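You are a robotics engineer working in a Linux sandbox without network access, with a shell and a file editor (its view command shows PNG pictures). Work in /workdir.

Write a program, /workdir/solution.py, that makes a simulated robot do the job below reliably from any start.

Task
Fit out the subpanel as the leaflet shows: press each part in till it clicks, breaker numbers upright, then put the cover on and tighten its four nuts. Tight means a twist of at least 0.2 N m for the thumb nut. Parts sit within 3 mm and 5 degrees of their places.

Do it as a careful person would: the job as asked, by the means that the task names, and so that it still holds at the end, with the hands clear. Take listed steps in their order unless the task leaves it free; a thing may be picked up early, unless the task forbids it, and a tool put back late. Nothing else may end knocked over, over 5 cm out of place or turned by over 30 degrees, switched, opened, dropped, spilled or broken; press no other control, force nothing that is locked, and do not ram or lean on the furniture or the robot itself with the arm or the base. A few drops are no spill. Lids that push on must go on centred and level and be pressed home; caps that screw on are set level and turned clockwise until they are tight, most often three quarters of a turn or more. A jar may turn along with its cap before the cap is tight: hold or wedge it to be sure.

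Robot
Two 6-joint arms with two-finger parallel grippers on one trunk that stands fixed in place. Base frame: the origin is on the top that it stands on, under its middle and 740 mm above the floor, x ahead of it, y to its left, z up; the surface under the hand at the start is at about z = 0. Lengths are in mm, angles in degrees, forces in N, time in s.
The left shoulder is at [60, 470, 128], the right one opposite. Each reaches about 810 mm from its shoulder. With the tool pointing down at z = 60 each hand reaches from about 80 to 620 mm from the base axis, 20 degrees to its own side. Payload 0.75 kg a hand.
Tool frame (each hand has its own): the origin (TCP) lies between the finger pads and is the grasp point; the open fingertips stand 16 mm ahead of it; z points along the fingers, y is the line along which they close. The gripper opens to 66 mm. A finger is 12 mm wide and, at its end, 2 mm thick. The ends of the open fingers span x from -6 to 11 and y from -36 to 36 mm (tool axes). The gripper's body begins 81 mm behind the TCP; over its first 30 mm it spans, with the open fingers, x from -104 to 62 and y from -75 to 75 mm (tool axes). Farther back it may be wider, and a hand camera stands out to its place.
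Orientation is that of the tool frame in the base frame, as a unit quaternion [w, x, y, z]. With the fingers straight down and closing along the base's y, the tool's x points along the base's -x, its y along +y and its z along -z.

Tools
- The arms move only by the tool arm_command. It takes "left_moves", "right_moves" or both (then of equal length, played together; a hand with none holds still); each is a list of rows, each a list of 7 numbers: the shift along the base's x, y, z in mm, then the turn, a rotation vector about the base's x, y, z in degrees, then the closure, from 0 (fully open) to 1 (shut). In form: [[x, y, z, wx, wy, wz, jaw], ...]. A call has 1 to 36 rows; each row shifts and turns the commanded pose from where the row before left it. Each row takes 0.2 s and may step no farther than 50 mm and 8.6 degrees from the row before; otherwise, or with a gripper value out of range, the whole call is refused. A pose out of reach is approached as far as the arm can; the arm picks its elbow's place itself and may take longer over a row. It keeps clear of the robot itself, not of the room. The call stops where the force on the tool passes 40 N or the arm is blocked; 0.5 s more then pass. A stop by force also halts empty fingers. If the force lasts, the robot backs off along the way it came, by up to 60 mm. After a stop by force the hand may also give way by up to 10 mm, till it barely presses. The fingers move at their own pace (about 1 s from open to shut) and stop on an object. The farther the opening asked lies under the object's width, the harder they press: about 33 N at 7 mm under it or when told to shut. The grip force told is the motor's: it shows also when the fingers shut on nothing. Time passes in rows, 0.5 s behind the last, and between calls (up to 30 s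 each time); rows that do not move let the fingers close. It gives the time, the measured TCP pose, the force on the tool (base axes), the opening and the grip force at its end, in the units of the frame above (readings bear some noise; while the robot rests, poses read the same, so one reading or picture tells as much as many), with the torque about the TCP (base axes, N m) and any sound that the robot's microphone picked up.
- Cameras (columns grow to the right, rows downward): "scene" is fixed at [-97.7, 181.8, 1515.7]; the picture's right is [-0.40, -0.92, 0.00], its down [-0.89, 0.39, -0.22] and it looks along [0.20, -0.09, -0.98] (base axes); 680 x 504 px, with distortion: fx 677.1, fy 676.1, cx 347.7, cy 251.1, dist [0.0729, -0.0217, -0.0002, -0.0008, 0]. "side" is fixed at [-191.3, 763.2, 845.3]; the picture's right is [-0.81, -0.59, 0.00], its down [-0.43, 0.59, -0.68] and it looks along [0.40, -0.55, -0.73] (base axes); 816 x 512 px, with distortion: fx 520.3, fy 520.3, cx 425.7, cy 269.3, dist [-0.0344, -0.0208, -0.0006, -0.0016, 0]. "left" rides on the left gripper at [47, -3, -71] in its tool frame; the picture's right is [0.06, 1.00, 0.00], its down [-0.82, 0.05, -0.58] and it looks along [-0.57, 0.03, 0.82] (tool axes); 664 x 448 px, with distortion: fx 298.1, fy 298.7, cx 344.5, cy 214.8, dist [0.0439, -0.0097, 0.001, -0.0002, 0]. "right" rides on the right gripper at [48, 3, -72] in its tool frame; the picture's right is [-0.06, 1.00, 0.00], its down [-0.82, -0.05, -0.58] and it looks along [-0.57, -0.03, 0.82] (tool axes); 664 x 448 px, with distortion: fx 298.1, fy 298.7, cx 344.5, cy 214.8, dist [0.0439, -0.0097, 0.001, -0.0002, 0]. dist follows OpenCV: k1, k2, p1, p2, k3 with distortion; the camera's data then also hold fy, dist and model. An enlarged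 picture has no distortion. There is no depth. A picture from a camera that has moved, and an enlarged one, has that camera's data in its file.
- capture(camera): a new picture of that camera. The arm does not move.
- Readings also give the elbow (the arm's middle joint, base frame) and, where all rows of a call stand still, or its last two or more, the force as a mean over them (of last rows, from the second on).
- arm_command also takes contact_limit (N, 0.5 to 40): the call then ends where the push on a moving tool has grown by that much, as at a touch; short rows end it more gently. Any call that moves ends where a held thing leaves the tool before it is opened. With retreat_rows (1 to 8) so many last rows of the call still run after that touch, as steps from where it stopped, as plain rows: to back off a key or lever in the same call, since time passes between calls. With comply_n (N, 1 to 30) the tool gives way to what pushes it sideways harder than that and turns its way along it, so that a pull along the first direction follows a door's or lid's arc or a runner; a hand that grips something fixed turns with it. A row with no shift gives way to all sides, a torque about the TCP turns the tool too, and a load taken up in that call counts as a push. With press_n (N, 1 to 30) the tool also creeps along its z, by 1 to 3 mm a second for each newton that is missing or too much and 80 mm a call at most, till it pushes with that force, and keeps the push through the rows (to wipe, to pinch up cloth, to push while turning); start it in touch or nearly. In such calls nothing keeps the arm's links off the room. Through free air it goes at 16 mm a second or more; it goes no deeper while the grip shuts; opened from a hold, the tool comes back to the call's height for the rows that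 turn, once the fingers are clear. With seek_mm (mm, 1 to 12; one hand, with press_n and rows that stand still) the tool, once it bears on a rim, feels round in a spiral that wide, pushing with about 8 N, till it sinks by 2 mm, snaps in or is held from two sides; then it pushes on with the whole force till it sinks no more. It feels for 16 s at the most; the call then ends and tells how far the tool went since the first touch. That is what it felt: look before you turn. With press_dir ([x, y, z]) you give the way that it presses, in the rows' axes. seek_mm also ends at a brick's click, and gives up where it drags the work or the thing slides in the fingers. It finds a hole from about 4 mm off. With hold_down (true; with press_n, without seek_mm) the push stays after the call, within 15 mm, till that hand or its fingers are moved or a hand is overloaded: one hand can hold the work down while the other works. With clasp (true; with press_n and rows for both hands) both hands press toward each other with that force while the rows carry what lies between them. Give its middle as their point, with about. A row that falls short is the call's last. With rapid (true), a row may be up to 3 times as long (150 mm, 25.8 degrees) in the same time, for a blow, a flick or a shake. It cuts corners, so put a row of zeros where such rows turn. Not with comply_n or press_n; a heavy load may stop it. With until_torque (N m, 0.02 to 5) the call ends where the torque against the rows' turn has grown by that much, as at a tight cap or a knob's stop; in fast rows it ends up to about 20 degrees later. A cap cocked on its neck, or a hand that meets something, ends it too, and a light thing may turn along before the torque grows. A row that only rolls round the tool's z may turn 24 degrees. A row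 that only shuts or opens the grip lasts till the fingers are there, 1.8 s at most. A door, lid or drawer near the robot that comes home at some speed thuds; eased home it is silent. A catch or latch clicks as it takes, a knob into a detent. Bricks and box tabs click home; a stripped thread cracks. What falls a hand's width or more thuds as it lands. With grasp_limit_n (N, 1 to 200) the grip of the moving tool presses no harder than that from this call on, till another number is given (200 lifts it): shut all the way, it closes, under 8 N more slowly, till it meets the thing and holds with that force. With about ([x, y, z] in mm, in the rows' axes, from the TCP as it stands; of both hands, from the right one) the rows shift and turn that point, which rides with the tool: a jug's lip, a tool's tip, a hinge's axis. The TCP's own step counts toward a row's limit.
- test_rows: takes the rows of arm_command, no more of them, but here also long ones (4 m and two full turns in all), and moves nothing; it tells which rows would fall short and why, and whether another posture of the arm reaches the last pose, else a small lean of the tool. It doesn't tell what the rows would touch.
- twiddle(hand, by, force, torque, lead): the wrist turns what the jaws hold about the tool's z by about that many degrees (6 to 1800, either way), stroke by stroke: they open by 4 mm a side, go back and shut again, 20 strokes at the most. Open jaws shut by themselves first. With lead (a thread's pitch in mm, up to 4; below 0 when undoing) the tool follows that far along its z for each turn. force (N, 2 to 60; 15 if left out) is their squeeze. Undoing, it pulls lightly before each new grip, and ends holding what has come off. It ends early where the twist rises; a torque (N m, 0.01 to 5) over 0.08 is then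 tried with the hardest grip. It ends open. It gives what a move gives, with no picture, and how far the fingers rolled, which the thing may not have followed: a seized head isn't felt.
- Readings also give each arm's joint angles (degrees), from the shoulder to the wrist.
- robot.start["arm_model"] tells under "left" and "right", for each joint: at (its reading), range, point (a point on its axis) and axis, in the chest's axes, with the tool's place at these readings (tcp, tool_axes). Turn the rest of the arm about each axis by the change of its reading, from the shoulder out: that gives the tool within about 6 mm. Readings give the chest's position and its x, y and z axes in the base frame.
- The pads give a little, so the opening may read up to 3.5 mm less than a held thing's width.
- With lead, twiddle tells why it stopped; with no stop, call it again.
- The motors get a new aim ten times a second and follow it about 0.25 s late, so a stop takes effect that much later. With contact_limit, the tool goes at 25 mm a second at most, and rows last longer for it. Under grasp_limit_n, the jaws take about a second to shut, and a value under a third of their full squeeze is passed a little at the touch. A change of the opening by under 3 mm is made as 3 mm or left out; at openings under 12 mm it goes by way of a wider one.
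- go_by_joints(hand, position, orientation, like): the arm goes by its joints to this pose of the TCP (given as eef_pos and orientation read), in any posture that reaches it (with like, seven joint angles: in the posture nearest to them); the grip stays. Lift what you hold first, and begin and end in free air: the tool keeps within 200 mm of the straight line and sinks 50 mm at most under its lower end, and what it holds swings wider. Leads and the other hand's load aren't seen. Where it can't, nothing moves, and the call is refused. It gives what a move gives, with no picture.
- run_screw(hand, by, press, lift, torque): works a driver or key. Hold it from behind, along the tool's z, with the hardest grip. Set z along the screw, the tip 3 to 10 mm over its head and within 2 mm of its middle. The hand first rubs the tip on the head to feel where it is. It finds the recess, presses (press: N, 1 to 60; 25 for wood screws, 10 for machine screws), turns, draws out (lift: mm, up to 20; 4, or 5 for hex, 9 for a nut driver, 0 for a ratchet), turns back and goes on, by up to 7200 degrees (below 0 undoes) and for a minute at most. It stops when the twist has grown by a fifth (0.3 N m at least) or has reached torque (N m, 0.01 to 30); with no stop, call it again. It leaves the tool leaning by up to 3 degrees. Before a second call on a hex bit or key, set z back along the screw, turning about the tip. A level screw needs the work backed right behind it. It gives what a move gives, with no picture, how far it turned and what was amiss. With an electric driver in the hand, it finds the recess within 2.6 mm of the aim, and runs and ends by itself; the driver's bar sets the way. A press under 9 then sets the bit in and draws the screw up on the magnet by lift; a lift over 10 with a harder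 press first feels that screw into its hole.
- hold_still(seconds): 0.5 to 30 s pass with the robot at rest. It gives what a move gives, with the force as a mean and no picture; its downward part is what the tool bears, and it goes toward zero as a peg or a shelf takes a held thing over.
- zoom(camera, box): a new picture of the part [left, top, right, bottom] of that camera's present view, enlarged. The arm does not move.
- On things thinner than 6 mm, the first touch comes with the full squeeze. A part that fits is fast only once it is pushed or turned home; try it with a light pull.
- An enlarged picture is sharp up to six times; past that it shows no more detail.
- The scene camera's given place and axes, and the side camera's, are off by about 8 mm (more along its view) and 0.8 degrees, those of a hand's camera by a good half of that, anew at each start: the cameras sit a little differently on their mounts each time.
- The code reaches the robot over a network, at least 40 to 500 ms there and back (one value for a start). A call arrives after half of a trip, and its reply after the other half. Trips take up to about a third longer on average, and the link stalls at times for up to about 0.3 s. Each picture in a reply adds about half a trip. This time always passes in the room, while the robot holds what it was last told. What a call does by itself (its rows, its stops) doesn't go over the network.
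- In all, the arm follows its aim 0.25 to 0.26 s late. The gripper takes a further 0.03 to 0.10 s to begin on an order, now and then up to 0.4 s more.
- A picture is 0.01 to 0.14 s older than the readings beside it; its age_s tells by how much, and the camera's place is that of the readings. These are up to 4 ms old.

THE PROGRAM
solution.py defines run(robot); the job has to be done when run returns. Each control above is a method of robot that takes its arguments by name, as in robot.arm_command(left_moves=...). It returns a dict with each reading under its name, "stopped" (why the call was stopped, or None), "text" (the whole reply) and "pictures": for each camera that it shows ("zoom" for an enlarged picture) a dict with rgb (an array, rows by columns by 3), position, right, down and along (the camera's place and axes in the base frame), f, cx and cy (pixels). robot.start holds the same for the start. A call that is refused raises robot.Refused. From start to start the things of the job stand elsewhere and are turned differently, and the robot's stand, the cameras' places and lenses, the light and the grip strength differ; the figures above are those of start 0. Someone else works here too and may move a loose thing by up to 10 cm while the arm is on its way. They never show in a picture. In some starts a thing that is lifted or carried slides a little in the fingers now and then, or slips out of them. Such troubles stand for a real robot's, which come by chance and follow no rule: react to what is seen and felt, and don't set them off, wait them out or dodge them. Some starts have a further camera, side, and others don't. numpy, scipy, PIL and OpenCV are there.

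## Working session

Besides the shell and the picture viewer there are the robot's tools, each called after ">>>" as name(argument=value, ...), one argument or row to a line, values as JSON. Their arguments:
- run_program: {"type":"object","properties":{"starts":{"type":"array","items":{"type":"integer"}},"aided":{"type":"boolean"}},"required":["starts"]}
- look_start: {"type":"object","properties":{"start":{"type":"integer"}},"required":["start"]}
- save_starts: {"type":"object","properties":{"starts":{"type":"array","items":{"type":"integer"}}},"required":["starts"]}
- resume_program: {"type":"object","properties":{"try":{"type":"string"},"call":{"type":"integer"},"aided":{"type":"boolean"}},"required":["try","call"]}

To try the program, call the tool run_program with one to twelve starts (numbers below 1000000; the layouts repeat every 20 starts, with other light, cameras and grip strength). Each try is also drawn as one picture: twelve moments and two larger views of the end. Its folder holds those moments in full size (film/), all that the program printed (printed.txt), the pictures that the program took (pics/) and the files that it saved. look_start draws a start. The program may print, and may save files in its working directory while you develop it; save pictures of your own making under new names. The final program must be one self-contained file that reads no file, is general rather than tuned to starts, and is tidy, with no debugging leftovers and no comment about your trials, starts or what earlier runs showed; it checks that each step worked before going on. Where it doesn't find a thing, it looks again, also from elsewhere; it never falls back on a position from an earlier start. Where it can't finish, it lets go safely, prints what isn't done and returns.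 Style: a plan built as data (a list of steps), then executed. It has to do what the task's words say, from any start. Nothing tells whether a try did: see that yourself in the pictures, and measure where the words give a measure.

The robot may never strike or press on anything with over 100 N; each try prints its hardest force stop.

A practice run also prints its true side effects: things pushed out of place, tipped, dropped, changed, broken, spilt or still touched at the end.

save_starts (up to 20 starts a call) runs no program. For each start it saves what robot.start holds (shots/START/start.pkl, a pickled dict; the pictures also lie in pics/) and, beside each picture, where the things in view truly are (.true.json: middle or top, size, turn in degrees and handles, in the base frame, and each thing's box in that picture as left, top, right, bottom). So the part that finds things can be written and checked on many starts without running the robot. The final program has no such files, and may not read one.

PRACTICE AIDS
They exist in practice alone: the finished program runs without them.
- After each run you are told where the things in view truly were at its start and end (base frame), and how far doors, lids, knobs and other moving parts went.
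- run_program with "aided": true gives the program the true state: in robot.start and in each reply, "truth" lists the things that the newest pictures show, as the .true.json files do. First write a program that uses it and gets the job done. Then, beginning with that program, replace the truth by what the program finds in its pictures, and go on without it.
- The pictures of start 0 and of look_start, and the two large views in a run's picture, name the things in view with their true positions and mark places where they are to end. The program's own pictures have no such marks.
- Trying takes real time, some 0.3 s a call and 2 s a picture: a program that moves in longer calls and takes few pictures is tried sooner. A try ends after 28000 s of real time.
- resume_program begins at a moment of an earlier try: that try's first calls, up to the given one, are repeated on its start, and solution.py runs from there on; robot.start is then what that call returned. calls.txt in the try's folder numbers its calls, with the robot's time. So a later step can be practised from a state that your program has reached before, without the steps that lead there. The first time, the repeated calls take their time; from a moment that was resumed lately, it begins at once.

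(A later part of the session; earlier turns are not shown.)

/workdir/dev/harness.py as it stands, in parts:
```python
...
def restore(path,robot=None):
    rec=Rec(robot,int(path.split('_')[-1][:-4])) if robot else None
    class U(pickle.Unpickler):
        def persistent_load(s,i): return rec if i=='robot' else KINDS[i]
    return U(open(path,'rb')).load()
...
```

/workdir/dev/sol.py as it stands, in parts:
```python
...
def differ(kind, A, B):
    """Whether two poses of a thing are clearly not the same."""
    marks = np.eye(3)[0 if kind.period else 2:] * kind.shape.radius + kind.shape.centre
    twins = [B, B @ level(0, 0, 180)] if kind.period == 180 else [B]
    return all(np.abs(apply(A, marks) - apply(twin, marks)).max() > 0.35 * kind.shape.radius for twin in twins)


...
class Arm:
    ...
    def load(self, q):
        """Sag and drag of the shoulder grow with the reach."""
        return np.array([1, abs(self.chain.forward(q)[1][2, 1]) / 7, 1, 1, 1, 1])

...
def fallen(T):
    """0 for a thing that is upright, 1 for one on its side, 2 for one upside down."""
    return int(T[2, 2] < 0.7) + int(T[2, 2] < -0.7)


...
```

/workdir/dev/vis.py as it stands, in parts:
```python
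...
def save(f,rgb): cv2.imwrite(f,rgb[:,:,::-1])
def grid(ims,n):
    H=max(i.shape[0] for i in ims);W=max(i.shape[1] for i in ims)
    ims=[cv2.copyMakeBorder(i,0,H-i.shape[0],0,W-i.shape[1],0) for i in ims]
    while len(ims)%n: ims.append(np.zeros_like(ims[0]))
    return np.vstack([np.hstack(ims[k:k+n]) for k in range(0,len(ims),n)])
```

>>> run_program(
  starts=[60,61,62,63],
)

```text
start 60: the program ran to its end; ended at 1526 s after 797 calls; force stops 0; side effects: none; picture: runs/032_start60/film.png
truly, at the start (base frame, mm): panel cover middle [297.0, 490.0, 13.0], turned -90.0 degrees; cable bushing middle [503.0, -80.0, 11.0], turned -121.0 degrees; cable bushing middle [361.0, -99.0, 11.0], turned -86.0 degrees; cable bushing middle [444.0, -204.0, 11.0], turned -82.0 degrees; neutral bar middle [180.0, -375.0, 13.0], turned 20.0 degrees; ground bar middle [294.0, -378.0, 13.0], turned -28.0 degrees; lug cover middle [497.0, -261.0, 12.0], turned -84.0 degrees; lug cover middle [439.0, -294.0, 12.0], turned -85.0 degrees; double breaker middle [318.0, -277.0, 35.0], turned -88.0 degrees; red breaker middle [94.0, -226.0, 35.0], turned -56.0 degrees; blue breaker middle [331.0, -182.0, 35.0], turned -100.0 degrees; yellow breaker middle [154.0, -110.0, 35.0], turned -84.0 degrees; red breaker middle [209.0, -271.0, 35.0], turned -71.0 degrees; red breaker middle [195.0, -182.0, 35.0], turned -119.0 degrees; blue breaker middle [282.0, -114.0, 35.0], turned -90.0 degrees; thumb nut middle [459.0, 332.0, 8.0], turned -85.0 degrees
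truly, at the end (base frame, mm): panel cover middle [289.0, 101.0, 81.0], turned -90.0 degrees; cable bushing middle [208.0, 25.0, 16.0], turned -90.0 degrees; cable bushing middle [208.0, 175.0, 16.0], turned 152.0 degrees; cable bushing middle [208.0, 100.0, 16.0], turned 68.0 degrees; neutral bar middle [366.0, 186.0, 27.0], turned -90.0 degrees; ground bar middle [366.0, 14.0, 27.0], turned 90.0 degrees; lug cover middle [366.0, 79.0, 26.0], turned -43.0 degrees; lug cover middle [366.0, 121.0, 26.0], turned -118.0 degrees; double breaker middle [285.0, 179.0, 55.0], turned -89.0 degrees; red breaker middle [285.0, 61.0, 55.0], turned -90.0 degrees; blue breaker middle [285.0, 8.0, 55.0], turned -90.0 degrees; yellow breaker middle [285.0, 87.0, 55.0], turned -90.0 degrees; red breaker middle [285.0, 34.0, 55.0], turned -90.0 degrees; red breaker middle [285.0, 140.0, 55.0], turned -90.0 degrees; blue breaker middle [285.0, 114.0, 56.0], turned -90.0 degrees; thumb nut middle [394.0, -34.0, 78.0], turned -156.0 degrees
The subpanel is fitted out and closed.

start 61: the program ran to its end; ended at 1745 s after 752 calls; force stops 0; side effects: none; picture: runs/032_start61/film.png
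truly, at the start (base frame, mm): panel cover middle [262.0, 230.0, 13.0], turned -113.0 degrees; cable bushing middle [505.0, -328.0, 11.0], turned -85.0 degrees; cable bushing middle [508.0, -384.0, 11.0], turned -105.0 degrees; cable bushing middle [506.0, -480.0, 11.0], turned -95.0 degrees; neutral bar middle [254.0, -615.0, 13.0], turned -35.0 degrees; ground bar middle [346.0, -613.0, 13.0], turned -23.0 degrees; lug cover middle [554.0, -539.0, 12.0], turned -82.0 degrees; lug cover middle [554.0, -597.0, 12.0], turned -119.0 degrees; double breaker middle [360.0, -515.0, 35.0], turned -101.0 degrees; red breaker middle [231.0, -538.0, 35.0], turned -85.0 degrees; blue breaker middle [384.0, -428.0, 35.0], turned -97.0 degrees; yellow breaker middle [195.0, -364.0, 35.0], turned -80.0 degrees; red breaker middle [232.0, -465.0, 35.0], turned -81.0 degrees; red breaker middle [275.0, -416.0, 35.0], turned -91.0 degrees; blue breaker middle [346.0, -366.0, 35.0], turned -87.0 degrees; thumb nut middle [521.0, 18.0, 8.0], turned -65.0 degrees
truly, at the end (base frame, mm): panel cover middle [262.0, 230.0, 13.0], turned -113.0 degrees; cable bushing middle [258.0, -225.0, 16.0], turned -58.0 degrees; cable bushing middle [258.0, -150.0, 16.0], turned -150.0 degrees; cable bushing middle [258.0, -75.0, 16.0], turned -97.0 degrees; neutral bar middle [416.0, -64.0, 27.0], turned 91.0 degrees; ground bar middle [416.0, -236.0, 27.0], turned 90.0 degrees; lug cover middle [416.0, -129.0, 26.0], turned -51.0 degrees; lug cover middle [416.0, -171.0, 26.0], turned -96.0 degrees; double breaker middle [335.0, -71.0, 55.0], turned -90.0 degrees; red breaker middle [231.0, -538.0, 35.0], turned -85.0 degrees; blue breaker middle [384.0, -433.0, 35.0], turned -83.0 degrees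; yellow breaker middle [195.0, -364.0, 35.0], turned -80.0 degrees; red breaker middle [232.0, -465.0, 35.0], turned -81.0 degrees; red breaker middle [335.0, -110.0, 55.0], turned -90.0 degrees; blue breaker middle [492.0, -440.0, 13.0], turned -108.0 degrees; thumb nut middle [521.0, 18.0, 8.0], turned -65.0 degrees
blue breaker in slot 4: the right hand lost what it held
blue breaker in slot 4: the fingers missed the blue breaker
blue breaker in slot 4: the fingers missed the blue breaker
blue breaker in slot 4: the fingers missed the blue breaker
blue breaker in slot 4: the right hand lost what it held
blue breaker in slot 4: the blue breaker does not stand up
blue breaker in slot 4: the blue breaker does not stand up
Not done: blue breaker in slot 4, yellow breaker in slot 5, red breaker in slot 6, red breaker in slot 7, blue breaker in slot 8, cover, thumb nut 1, thumb nut 2, thumb nut 3, thumb nut 4

start 62: the program ran to its end; ended at 1534 s after 787 calls; force stops 0; side effects: none; picture: runs/032_start62/film.png
truly, at the start (base frame, mm): panel cover middle [315.0, 423.0, 13.0], turned -99.0 degrees; cable bushing middle [529.0, -115.0, 11.0], turned -126.0 degrees; cable bushing middle [515.0, -184.0, 11.0], turned -110.0 degrees; cable bushing middle [454.0, -180.0, 11.0], turned -58.0 degrees; neutral bar middle [281.0, -435.0, 13.0], turned -25.0 degrees; ground bar middle [362.0, -395.0, 13.0], turned 8.0 degrees; lug cover middle [574.0, -268.0, 12.0], turned -94.0 degrees; lug cover middle [588.0, -331.0, 12.0], turned -119.0 degrees; double breaker middle [375.0, -311.0, 35.0], turned -75.0 degrees; red breaker middle [207.0, -336.0, 35.0], turned -84.0 degrees; blue breaker middle [371.0, -212.0, 35.0], turned -94.0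 degrees; yellow breaker middle [169.0, -140.0, 35.0], turned -88.0 degrees; red breaker middle [176.0, -288.0, 35.0], turned -94.0 degrees; red breaker middle [179.0, -201.0, 35.0], turned -111.0 degrees; blue breaker middle [328.0, -164.0, 35.0], turned -96.0 degrees; thumb nut middle [540.0, 234.0, 8.0], turned -110.0 degrees
truly, at the end (base frame, mm): panel cover middle [340.0, 51.0, 81.0], turned -90.0 degrees; cable bushing middle [258.0, -25.0, 16.0], turned -149.0 degrees; cable bushing middle [258.0, 50.0, 16.0], turned -144.0 degrees; cable bushing middle [258.0, 125.0, 16.0], turned 65.0 degrees; neutral bar middle [416.0, 136.0, 27.0], turned 90.0 degrees; ground bar middle [416.0, -36.0, 27.0], turned 90.0 degrees; lug cover middle [416.0, 29.0, 26.0], turned -62.0 degrees; lug cover middle [416.0, 71.0, 26.0], turned 173.0 degrees; double breaker middle [335.0, 129.0, 55.0], turned -90.0 degrees; red breaker middle [335.0, -16.0, 55.0], turned -90.0 degrees; blue breaker middle [335.0, -42.0, 55.0], turned -89.0 degrees; yellow breaker middle [335.0, 37.0, 55.0], turned -90.0 degrees; red breaker middle [335.0, 10.0, 55.0], turned -90.0 degrees; red breaker middle [335.0, 90.0, 55.0], turned -90.0 degrees; blue breaker middle [335.0, 63.0, 55.0], turned -89.0 degrees; thumb nut middle [236.0, -84.0, 78.0], turned 162.0 degrees
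The subpanel is fitted out and closed.

start 63: the program ran to its end; ended at 1658 s after 843 calls; force stops 0; side effects: none; picture: runs/032_start63/film.png
truly, at the start (base frame, mm): panel cover middle [326.0, 487.0, 13.0], turned -96.0 degrees; cable bushing middle [533.0, -53.0, 11.0], turned -86.0 degrees; cable bushing middle [523.0, -178.0, 11.0], turned -107.0 degrees; cable bushing middle [465.0, -191.0, 11.0], turned -81.0 degrees; neutral bar middle [349.0, -390.0, 13.0], turned -35.0 degrees; ground bar middle [278.0, -312.0, 13.0], turned 8.0 degrees; lug cover middle [593.0, -239.0, 12.0], turned -59.0 degrees; lug cover middle [561.0, -293.0, 12.0], turned -111.0 degrees; double breaker middle [379.0, -252.0, 35.0], turned -104.0 degrees; red breaker middle [129.0, -241.0, 35.0], turned -96.0 degrees; blue breaker middle [385.0, -173.0, 35.0], turned -84.0 degrees; yellow breaker middle [136.0, 0.0, 35.0], turned -88.0 degrees; red breaker middle [271.0, -91.0, 35.0], turned -91.0 degrees; red breaker middle [261.0, -176.0, 35.0], turned -75.0 degrees; blue breaker middle [377.0, -113.0, 35.0], turned -86.0 degrees; thumb nut middle [542.0, 311.0, 8.0], turned -90.0 degrees
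truly, at the end (base frame, mm): panel cover middle [339.0, 101.0, 81.0], turned -90.0 degrees; cable bushing middle [258.0, 25.0, 16.0], turned 19.0 degrees; cable bushing middle [258.0, 175.0, 16.0], turned 25.0 degrees; cable bushing middle [258.0, 100.0, 16.0], turned -155.0 degrees; neutral bar middle [416.0, 186.0, 27.0], turned -90.0 degrees; ground bar middle [416.0, 14.0, 27.0], turned 90.0 degrees; lug cover middle [416.0, 79.0, 26.0], turned 91.0 degrees; lug cover middle [416.0, 121.0, 26.0], turned 24.0 degrees; double breaker middle [335.0, 179.0, 55.0], turned -90.0 degrees; red breaker middle [335.0, 60.0, 55.0], turned -90.0 degrees; blue breaker middle [335.0, 113.0, 55.0], turned -90.0 degrees; yellow breaker middle [335.0, 87.0, 55.0], turned -91.0 degrees; red breaker middle [335.0, 140.0, 55.0], turned -90.0 degrees; red breaker middle [335.0, 34.0, 55.0], turned -91.0 degrees; blue breaker middle [335.0, 8.0, 55.0], turned -90.0 degrees; thumb nut middle [444.0, -34.0, 78.0], turned 164.0 degrees
The subpanel is fitted out and closed.
```

View /workdir/runs/032_start61/film.png

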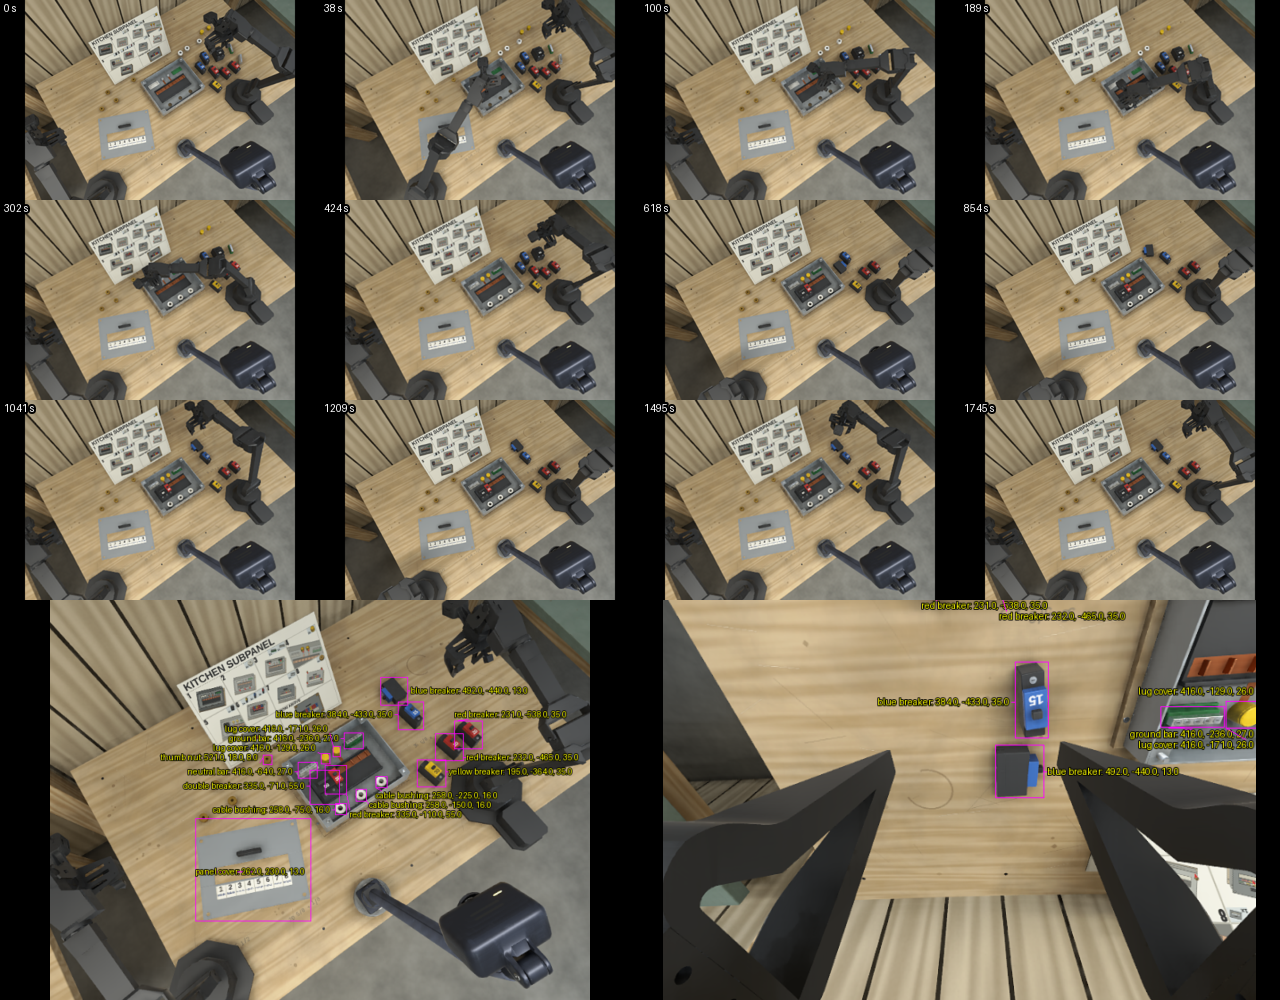

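```bash
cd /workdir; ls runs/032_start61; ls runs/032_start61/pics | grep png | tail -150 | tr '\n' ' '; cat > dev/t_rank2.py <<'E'
from harness import *
from sol import *
import sys,glob
def merit(t):
    T,flat,score,hue,support,stray,fall,topple,gain,null,amount=t
    return score*hue**.5-0.5*stray+0.06*flat-0.03*np.clip(fall-2,0,8)-0.08*np.clip(topple-0.5,0,2)
for g in sorted(glob.glob('/workdir/feats2/*')):
    f,trials=pickle.load(open(g,'rb')); kind=restore('/workdir/'+f)[0]
    top=max(max(t[4] for t in trials),.02); gt=max(t[8] for t in trials)
    trials.sort(key=lambda t:-(merit(t)+0.6*t[4]/top)); a=trials[0]
    b=max((t for t in trials if differ(kind,t[0],a[0])),key=lambda t:t[8])
    d=lambda t:f'{merit(t):.2f} f{fallen(t[0])} {t[0][2,2]:+.2f} g{t[8]/gt:.2f} a{t[10]:.0f}'
    print(f[5:8]+f.split('start')[1][:-4].replace('/insp',''),kind.name[:7],f'{gt:.3f} {gt/a[9]:.2f}',d(a),'|',d(b))
E
cd dev; python t_rank2.py
```

```text
calls.txt
film
film.png
pics
printed.txt
solution.py
332_zoom.png 333_zoom.png 337_right.png 340_right.png 342_right.png 345_right.png 351_right.png 354_right.png 361_right.png 363_right.png 365_right.png 369_right.png 373_right.png 375_right.png 382_right.png 384_right.png 386_right.png 390_right.png 395_right.png 397_right.png 404_right.png 406_right.png 408_right.png 412_right.png 422_scene.png 423_zoom.png 424_zoom.png 425_zoom.png 426_zoom.png 427_zoom.png 428_zoom.png 429_zoom.png 430_zoom.png 431_zoom.png 435_right.png 437_right.png 439_right.png 443_right.png 448_right.png 450_right.png 457_right.png 459_right.png 461_right.png 465_right.png 476_scene.png 477_zoom.png 478_zoom.png 479_zoom.png 480_zoom.png 481_zoom.png 482_zoom.png 483_zoom.png 484_zoom.png 485_zoom.png 489_right.png 491_right.png 493_right.png 497_right.png 501_right.png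 503_right.png 510_right.png 512_right.png 514_right.png 517_right.png 522_right.png 525_right.png 532_right.png 534_right.png 536_right.png 539_right.png 543_right.png 545_right.png 553_right.png 555_right.png 557_right.png 560_right.png 564_right.png 574_scene.png 575_zoom.png 576_zoom.png 577_zoom.png 578_zoom.png 579_zoom.png 580_zoom.png 581_zoom.png 582_zoom.png 583_zoom.png 587_right.png 589_right.png 591_right.png 594_right.png 600_right.png 602_right.png 609_right.png 611_right.png 613_right.png 616_right.png 620_right.png 622_right.png 629_right.png 632_right.png 634_right.png 637_right.png 641_right.png 643_right.png 650_right.png 652_right.png 654_right.png 657_right.png 663_right.png 665_right.png 672_right.png 674_right.png 676_right.png 679_right.png 683_right.png 685_right.png 692_right.png 694_right.png 696_right.png 703_right.png 707_right.png 709_right.png 716_right.png 718_right.png 720_right.png 723_right.png 727_right.png 729_right.png 737_right.png 739_right.png 741_right.png 744_right.png 748_right.png 750_right.png 757_right.png 759_right.png 761_right.png 764_right.png 768_right.png 770_right.png 778_right.png 780_right.png 782_right.png 785_right.png 789_right.png 791_right.png 798_right.png 800_right.png 802_right.png 02710_100 bushing 0.037 0.23 0.61 f1 +0.46 g1.00 a49 | 0.29 f2 -0.90 g0.66 a60
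02710_188 bushing 0.006 0.07 0.25 f1 -0.00 g0.68 a11 | 0.11 f2 -1.00 g1.00 a7
02710_741 bushing 0.003 0.09 0.35 f1 +0.30 g0.82 a38 | -0.04 f2 -0.97 g1.00 a5
02712_101 bushing 0.060 0.42 0.81 f0 +1.00 g1.00 a112 | 0.37 f2 -1.00 g0.76 a86
02712_151 bushing 0.072 0.51 0.90 f0 +1.00 g0.96 a114 | 0.44 f2 -1.00 g0.77 a96
02712_183 bushing 0.025 0.19 0.56 f1 +0.11 g1.00 a60 | 0.11 f1 -0.06 g0.77 a31
02713_104 bushing 0.049 0.30 0.85 f0 +1.00 g1.00 a99 | 0.45 f2 -1.00 g0.80 a73
02713_170 bushing 0.075 0.53 0.85 f0 +1.00 g1.00 a109 | 0.21 f2 -1.00 g0.80 a88
02713_236 neutral 0.033 0.23 0.42 f0 +1.00 g0.77 a63 | 0.33 f1 +0.48 g1.00 a37
02713_304 ground  0.043 0.31 0.40 f0 +1.00 g0.93 a146 | -0.31 f1 +0.18 g1.00 a60
02713_339 ground  0.032 0.18 0.43 f0 +1.00 g0.98 a107 | -0.32 f1 +0.20 g0.99 a77
02713_469 lug cov 0.070 0.29 0.76 f1 -0.00 g1.00 a28 | 0.41 f1 +0.04 g0.99 a28
02714_1106 bushing 0.006 0.16 0.40 f1 +0.35 g-0.27 a31 | 0.11 f2 -1.00 g1.00 a6
02714_287 bushing 0.003 0.10 0.33 f1 +0.31 g0.99 a36 | -0.01 f2 -0.98 g0.80 a12
02714_407 bushing 0.003 0.04 0.57 f1 +0.13 g0.64 a49 | 0.46 f1 +0.32 g1.00 a49
02714_854 bushing 0.002 0.04 0.69 f1 +0.09 g0.59 a56 | 0.45 f1 +0.35 g1.00 a52
02714_983 bushing 0.001 0.05 0.13 f1 +0.34 g0.95 a10 | 0.07 f1 +0.00 g0.81 a0
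02931_199 ground  0.037 0.35 0.54 f0 +1.00 g1.00 a146 | -0.03 f1 +0.17 g0.75 a58
02933_263 lug cov 0.181 0.67 0.65 f0 +1.00 g0.99 a69 | 0.36 f2 -1.00 g1.00 a70
02933_284 lug cov 0.094 0.60 0.61 f0 +1.00 g0.97 a59 | 0.27 f2 -1.00 g1.00 a58
02933_573 thumb n 0.059 0.44 0.55 f0 +1.00 g1.00 a73 | 0.28 f2 -0.99 g0.85 a65
02936_175 neutral 0.028 0.22 0.39 f0 +1.00 g0.81 a87 | -0.08 f1 +0.23 g1.00 a48
02936_199 neutral 0.014 0.19 0.55 f1 -0.00 g1.00 a59 | 0.31 f1 -0.00 g0.91 a35
02936_221 neutral 0.022 0.25 0.60 f0 +1.00 g1.00 a101 | 0.14 f1 +0.09 g0.97 a45
02937_117 bushing 0.063 0.45 0.82 f0 +1.00 g0.92 a113 | 0.34 f2 -1.00 g0.79 a91
02938_303 red bre 0.042 0.23 0.73 f0 +1.00 g1.00 a215 | 0.45 f0 +1.00 g0.92 a181
02938_657 thumb n 0.063 0.46 0.67 f1 -0.00 g0.96 a83 | 0.20 f1 -0.06 g0.90 a57
02938_701 thumb n 0.081 0.53 0.71 f0 +1.00 g1.00 a86 | 0.39 f2 -1.00 g0.90 a77
02939_179 neutral 0.024 0.21 0.53 f0 +1.00 g1.00 a98 | 0.29 f1 -0.45 g0.92 a35
02939_200 neutral 0.017 0.22 0.49 f1 +0.00 g0.99 a55 | 0.28 f1 -0.00 g0.93 a41
02939_244 neutral 0.023 0.25 0.40 f0 +1.00 g0.99 a75 | 0.01 f1 -0.43 g0.86 a33
03040_137 thumb n 0.094 0.56 0.77 f0 +1.00 g1.00 a92 | 0.37 f2 -1.00 g0.92 a85
03040_242 thumb n 0.045 0.19 0.53 f1 -0.00 g1.00 a74 | 0.39 f1 +0.43 g0.79 a57
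03040_263 thumb n 0.071 0.48 0.66 f1 -0.00 g0.98 a86 | -0.05 f0 +0.92 g0.95 a51
03040_313 thumb n 0.083 0.52 0.73 f0 +1.00 g0.99 a91 | 0.39 f2 -1.00 g0.90 a77
03042_143 thumb n 0.066 0.34 0.44 f0 +0.88 g0.91 a57 | 0.18 f2 -0.98 g0.87 a55
03042_163 thumb n 0.085 0.52 0.66 f0 +1.00 g1.00 a87 | 0.36 f2 -1.00 g0.92 a70
03042_286 thumb n 0.068 0.37 0.54 f2 -1.00 g1.00 a87 | 0.18 f0 +0.91 g0.99 a66
03043_140 thumb n 0.075 0.47 0.60 f0 +1.00 g1.00 a76 | 0.32 f2 -1.00 g0.93 a79
03043_266 thumb n 0.064 0.37 0.45 f0 +1.00 g0.91 a59 | 0.23 f2 -0.99 g0.76 a59
03043_350 red bre 0.032 0.21 0.64 f0 +1.00 g0.99 a211 | 0.38 f0 +1.00 g0.91 a170
03043_356 thumb n 0.042 0.22 0.37 f1 -0.52 g0.90 a48 | 0.31 f1 -0.02 g1.00 a49
03044_139 thumb n 0.080 0.50 0.66 f2 -1.00 g0.98 a92 | 0.31 f0 +1.00 g0.93 a82
03045_143 thumb n 0.070 0.39 0.60 f0 +1.00 g1.00 a79 | 0.33 f2 -1.00 g0.89 a80
03045_257 thumb n 0.077 0.50 0.58 f0 +1.00 g1.00 a77 | 0.29 f2 -1.00 g0.89 a76
03045_291 thumb n 0.132 0.63 0.59 f0 +1.00 g1.00 a92 | 0.21 f2 -1.00 g0.94 a79
03045_313 thumb n 0.082 0.49 0.68 f0 +1.00 g1.00 a82 | 0.25 f2 -0.98 g0.94 a75
03047_139 thumb n 0.083 0.53 0.67 f0 +1.00 g1.00 a85 | 0.23 f2 -1.00 g0.92 a77
03047_262 thumb n 0.078 0.44 0.56 f2 -1.00 g1.00 a94 | 0.28 f0 +0.99 g0.97 a82
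03150_123 bushing 0.065 0.35 0.82 f0 +1.00 g0.99 a109 | 0.23 f2 -1.00 g0.73 a88
03152_102 bushing 0.052 0.34 0.82 f0 +1.00 g1.00 a105 | 0.41 f2 -1.00 g0.70 a75
03152_315 double  0.059 0.32 0.81 f0 +1.00 g1.00 a219 | 0.41 f0 +1.00 g0.95 a148
03152_402 double  0.059 0.32 0.81 f0 +1.00 g1.00 a222 | 0.41 f0 +1.00 g0.95 a152
03153_293 lug cov 0.099 0.59 0.63 f0 +1.00 g0.98 a63 | 0.29 f2 -1.00 g1.00 a63
03153_326 lug cov 0.102 0.60 0.60 f0 +1.00 g0.98 a60 | 0.28 f2 -1.00 g1.00 a60
03153_347 lug cov 0.117 0.57 0.56 f1 +0.00 g1.00 a64 | 0.54 f1 +0.00 g1.00 a49
03153_368 lug cov 0.132 0.58 0.29 f2 -1.00 g1.00 a92 | -0.04 f1 -0.03 g0.85 a33
03155_178 neutral 0.026 0.24 0.57 f0 +1.00 g0.99 a110 | 0.10 f1 +0.08 g0.92 a55
03156_200 ground  0.036 0.23 0.63 f0 +1.00 g0.99 a159 | -0.07 f1 +0.26 g0.76 a73
03158_187 neutral 0.080 0.44 0.69 f1 +0.00 g1.00 a118 | 0.39 f1 +0.09 g0.90 a82
03158_240 neutral 0.042 0.37 0.52 f1 -0.00 g1.00 a73 | 0.17 f1 +0.20 g0.93 a52
```

```bash
cd /workdir; python - <<'E'
import sys; sys.path.insert(0,'dev')
import cv2,numpy as np,vis
ns=[337,340,342,345,351,354,361,363,369,373,375,382,390,395,397,404,412,435,443,448,450,457,594,600,602,609,616,620]
ims=[]
for n in ns:
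    im=cv2.cvtColor(cv2.imread(f'runs/032_start61/pics/{n}_right.png'),cv2.COLOR_BGR2RGB)[0:330,150:540]
    im=cv2.resize(im,None,fx=.55,fy=.55,interpolation=cv2.INTER_AREA); cv2.putText(im,str(n),(3,14),0,.5,(255,255,0),2); ims.append(im)
vis.save('/tmp/a.png',vis.grid(ims,7))
E
```

```text
(no output)
```

View /tmp/a.png

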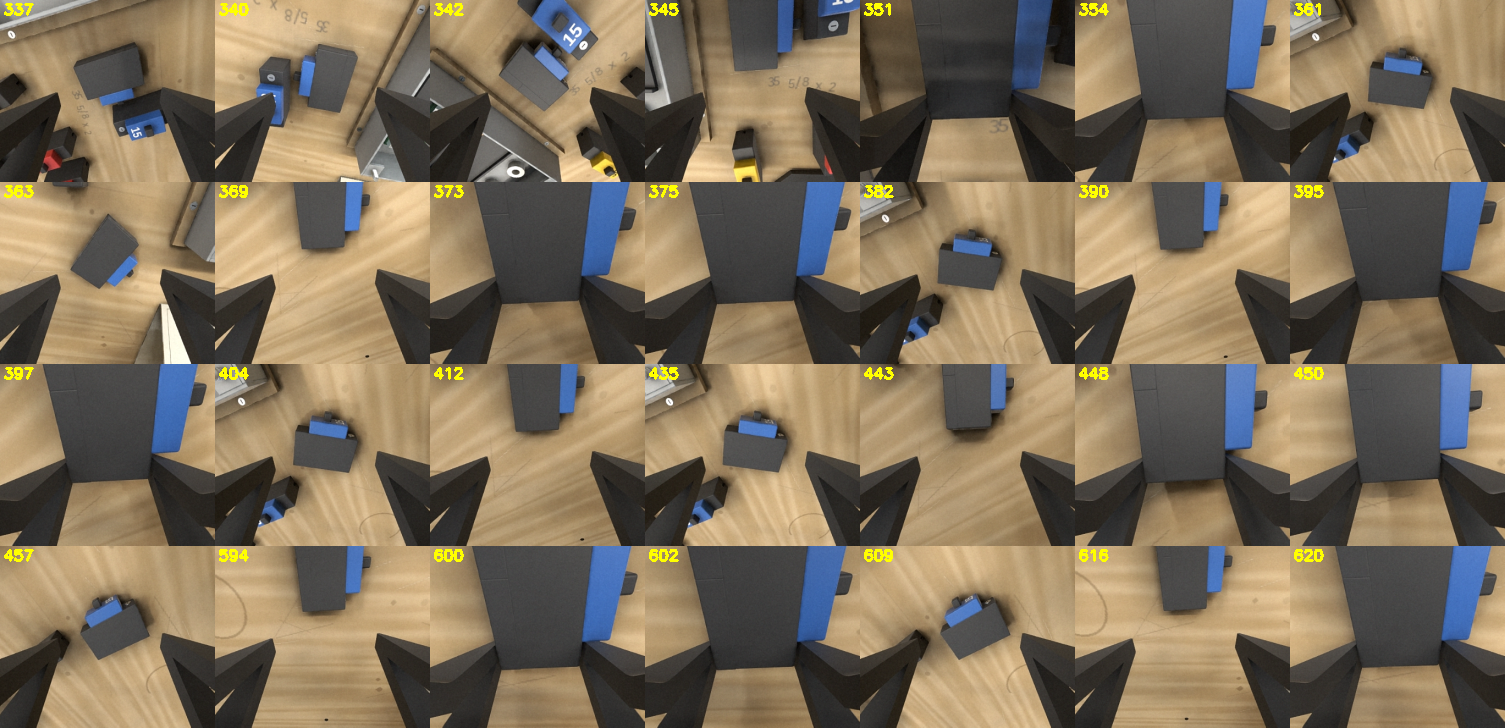

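```bash
cd /workdir; sed -n '350,358p' runs/032_start61/calls.txt | cut -c1-220; python - <<'E'
import json,numpy as np
np.set_printoptions(precision=2,suppress=True)
for n in [345,351,354,369,373,375,390,395,397,412,443,448,450,594,600,602,616,620,622]:
    d=json.load(open(f'/workdir/runs/032_start61/pics/{n}_right.json'))
    R=np.array([d['right'],d['down'],d['along']]).T
    M=np.array([[-0.06,1,0],[-0.82,-0.05,-0.58],[-0.57,-0.03,0.82]]).T
    Rt=R@M.T; p=np.array(d['position'])-Rt@[48,3,-72]
    print(n,p,'z',Rt[:,2],'y',Rt[:,1])
E
```

```text
350 789.3 s arm_command
351 791.2 s arm_command
352 791.6 s capture
353 794.0 s arm_command
354 794.3 s capture
355 796.0 s arm_command
356 797.6 s arm_command
357 799.7 s arm_command
358 801.0 s arm_command
345 [ 305.23 -371.75  119.48] z [ 0.21 -0.   -0.98] y [ 0.1  -1.    0.02]
351 [ 319.2  -370.72   24.19] z [ 0.19 -0.   -0.99] y [ 0.12 -0.99  0.02]
354 [ 516.28 -407.8    38.52] z [-0.15  0.05 -0.99] y [ 0.44  0.9  -0.02]
369 [ 516.52 -406.25  122.19] z [ 0.02 -0.03 -1.  ] y [ 0.45  0.9  -0.02]
373 [ 515.89 -406.21   24.68] z [ 0.01 -0.02 -1.  ] y [ 0.44  0.9  -0.02]
375 [ 516.12 -406.03   43.59] z [ 0.01 -0.03 -1.  ] y [ 0.44  0.9  -0.02]
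390 [ 516.81 -404.68  121.52] z [ 0.02 -0.02 -1.  ] y [ 0.44  0.9  -0.01]
395 [ 517.76 -405.53   25.1 ] z [ 0.01 -0.02 -1.  ] y [ 0.43  0.91 -0.02]
397 [ 517.4  -406.74   43.5 ] z [ 0.   -0.02 -1.  ] y [ 0.46  0.89 -0.02]
412 [ 517.36 -405.08  119.47] z [ 0.02 -0.02 -1.  ] y [ 0.45  0.89 -0.02]
443 [ 547.99 -422.71  108.9 ] z [-0.29  0.14 -0.95] y [ 0.45  0.89 -0.01]
448 [ 518.92 -405.     22.17] z [-0.3   0.14 -0.95] y [ 0.44  0.9  -0.01]
450 [ 528.71 -449.33   41.65] z [-0.34 -0.03 -0.95] y [-0.04  1.   -0.02]
594 [ 526.05 -450.03  123.44] z [ 0.02 -0.03 -1.  ] y [-0.06  1.   -0.03]
600 [ 524.18 -450.51   23.16] z [ 0.01 -0.03 -1.  ] y [-0.06  1.   -0.03]
602 [ 526.2  -450.9    43.06] z [ 0.   -0.03 -1.  ] y [-0.06  1.   -0.03]
616 [ 528.08 -451.14  123.85] z [ 0.02 -0.03 -1.  ] y [-0.07  1.   -0.04]
620 [ 526.4  -450.64   24.93] z [ 0.01 -0.03 -1.  ] y [-0.08  1.   -0.03]
622 [ 526.17 -449.82   43.71] z [ 0.01 -0.03 -1.  ] y [-0.07  1.   -0.03]
```

```bash
cd /workdir; cat dev/t_right.py; cat dev/t_route.py; ls runs/031_start5*/ck_*.pkl | awk -F/ '{print $2}' | uniq -c; grep -n checkpoint runs/031_start51/log.txt | head -30 | cut -c1-70
```

```text
"""how often the planner finds a way to stand up a thing lying at a random place near the panel"""
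from harness import *
from sol import *
import sys,sol
sol.LOG=lambda *a:0
job,_=restore(sys.argv[1]); kind=KINDS[sys.argv[2]]; rng=np.random.default_rng(int(sys.argv[4]) if len(sys.argv)>4 else 0)
if kind is NUT: job.things=[t for t in job.things if t.kind in (PANEL,LEAFLET,COVER,NUT)]
thing=[t for t in job.things if t.kind is kind and not t.fitted][0]; thing.lost=False
faces=[(0,0,0),(90,0,0),(180,0,0)]+([(-90,0,0),(0,90,0),(0,-90,0)] if kind.period else [])
n=0
while n<int(sys.argv[3]):
    f=faces[rng.integers(1,len(faces))]; xy=rng.uniform((-200,-230),(170,230))
    T=job.panel.pose@level(*xy,rng.uniform(0,360))@pose(rotation=turn(f))@pose(-kind.shape.centre)
    others=job.scene(thing); P=apply(T,kind.shape.skin[0]); R=Relief(others,P,2)
    c=R.cells(P); H=R.heights[c[:,0],c[:,1]]
    if np.ptp(H)>1: continue
    thing.pose=shifted(T,0,0,R.lift(P)); n+=1; t=time.time()
    h=job.ways(thing).righting(thing.pose)
    print(xy.round(),f,round(H.max()),'NONE' if not h else (h[0].arm.side,h[0].width,round(h[0].cost,1),h[0].tool[:3,2].round(2),fallen(h[1].pose),h[1].tool[:3,2].round(2)),round(time.time()-t),flush=True)
from harness import *
from sol import *
import vis
def build(k):
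    class R: start=pickle.load(open(f'/workdir/shots/{k}/start.pkl','rb'))
    job=Job(R); f=f'/tmp/things_{k}.pkl'
    if os.path.exists(f): job.things=restore(f)
    else:
        pics=[Picture(p) for p in vis.survey(k)[0]]
        for kind in (PANEL,LEAFLET): job.things+=[Thing(kind,T,True) for s,T in find(pics,kind,job.scene())]
        for kind,count in STOCK: job.things+=[Thing(kind,T) for s,T in find(pics,kind,job.scene(),count)]
        with open(f,'wb') as o: P(o).dump(job.things)
    job.panel=job.things[0]; return job
if __name__=='__main__':
  for k in map(int,sys.argv[1:]):
    job=build(k); line=f'{k} {job.panel.pose[:2,3].round()}'; t0=time.time()
    for step in PLAN:
        things=[t for t in job.things if t.kind is step.kind and not t.fitted]; seat=job.panel.pose@step.seat; line+=' | '+step.kind.name[:2]
        for _ in range(3):
            hop=route([job.ways(t) for t in things],seat)
            if not hop: line+=' NONE'; break
            th,a,b,last=hop; th.pose=b.pose; things=[th]
            line+=f' {a.arm.side[0].upper()}{np.degrees(np.arccos(-.99999*a.tool[2,2])):.0f}'+(f'({a.cost+b.cost:.0f})' if a.cost+b.cost>9 else '')
            if last: th.fitted=True; break
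    print(line,round(time.time()-t0),flush=True)
     21 031_start50
     20 031_start51
     16 031_start52
     14 031_start53
     20 031_start54
     21 031_start55
     21 031_start56
     20 031_start57
     11 031_start58
     20 031_start59
40:#54 checkpoint bushing 1
68:#92 checkpoint bushing 2
86:#115 checkpoint bushing 3
101:#134 checkpoint neutral bar
123:#166 checkpoint ground bar
140:#188 checkpoint lug cover 1
167:#225 checkpoint lug cover 2
185:#249 checkpoint main breaker in slots 1 and 2
211:#285 checkpoint red breaker in slot 3
226:#305 checkpoint blue breaker in slot 4
240:#325 checkpoint yellow breaker in slot 5
257:#347 checkpoint red breaker in slot 6
274:#368 checkpoint red breaker in slot 7
287:#386 checkpoint blue breaker in slot 8
306:#410 checkpoint cover
319:#428 checkpoint thumb nut 1
368:#500 checkpoint thumb nut 2
447:#625 checkpoint thumb nut 3
498:#700 checkpoint thumb nut 4
551:#777 checkpoint end
```

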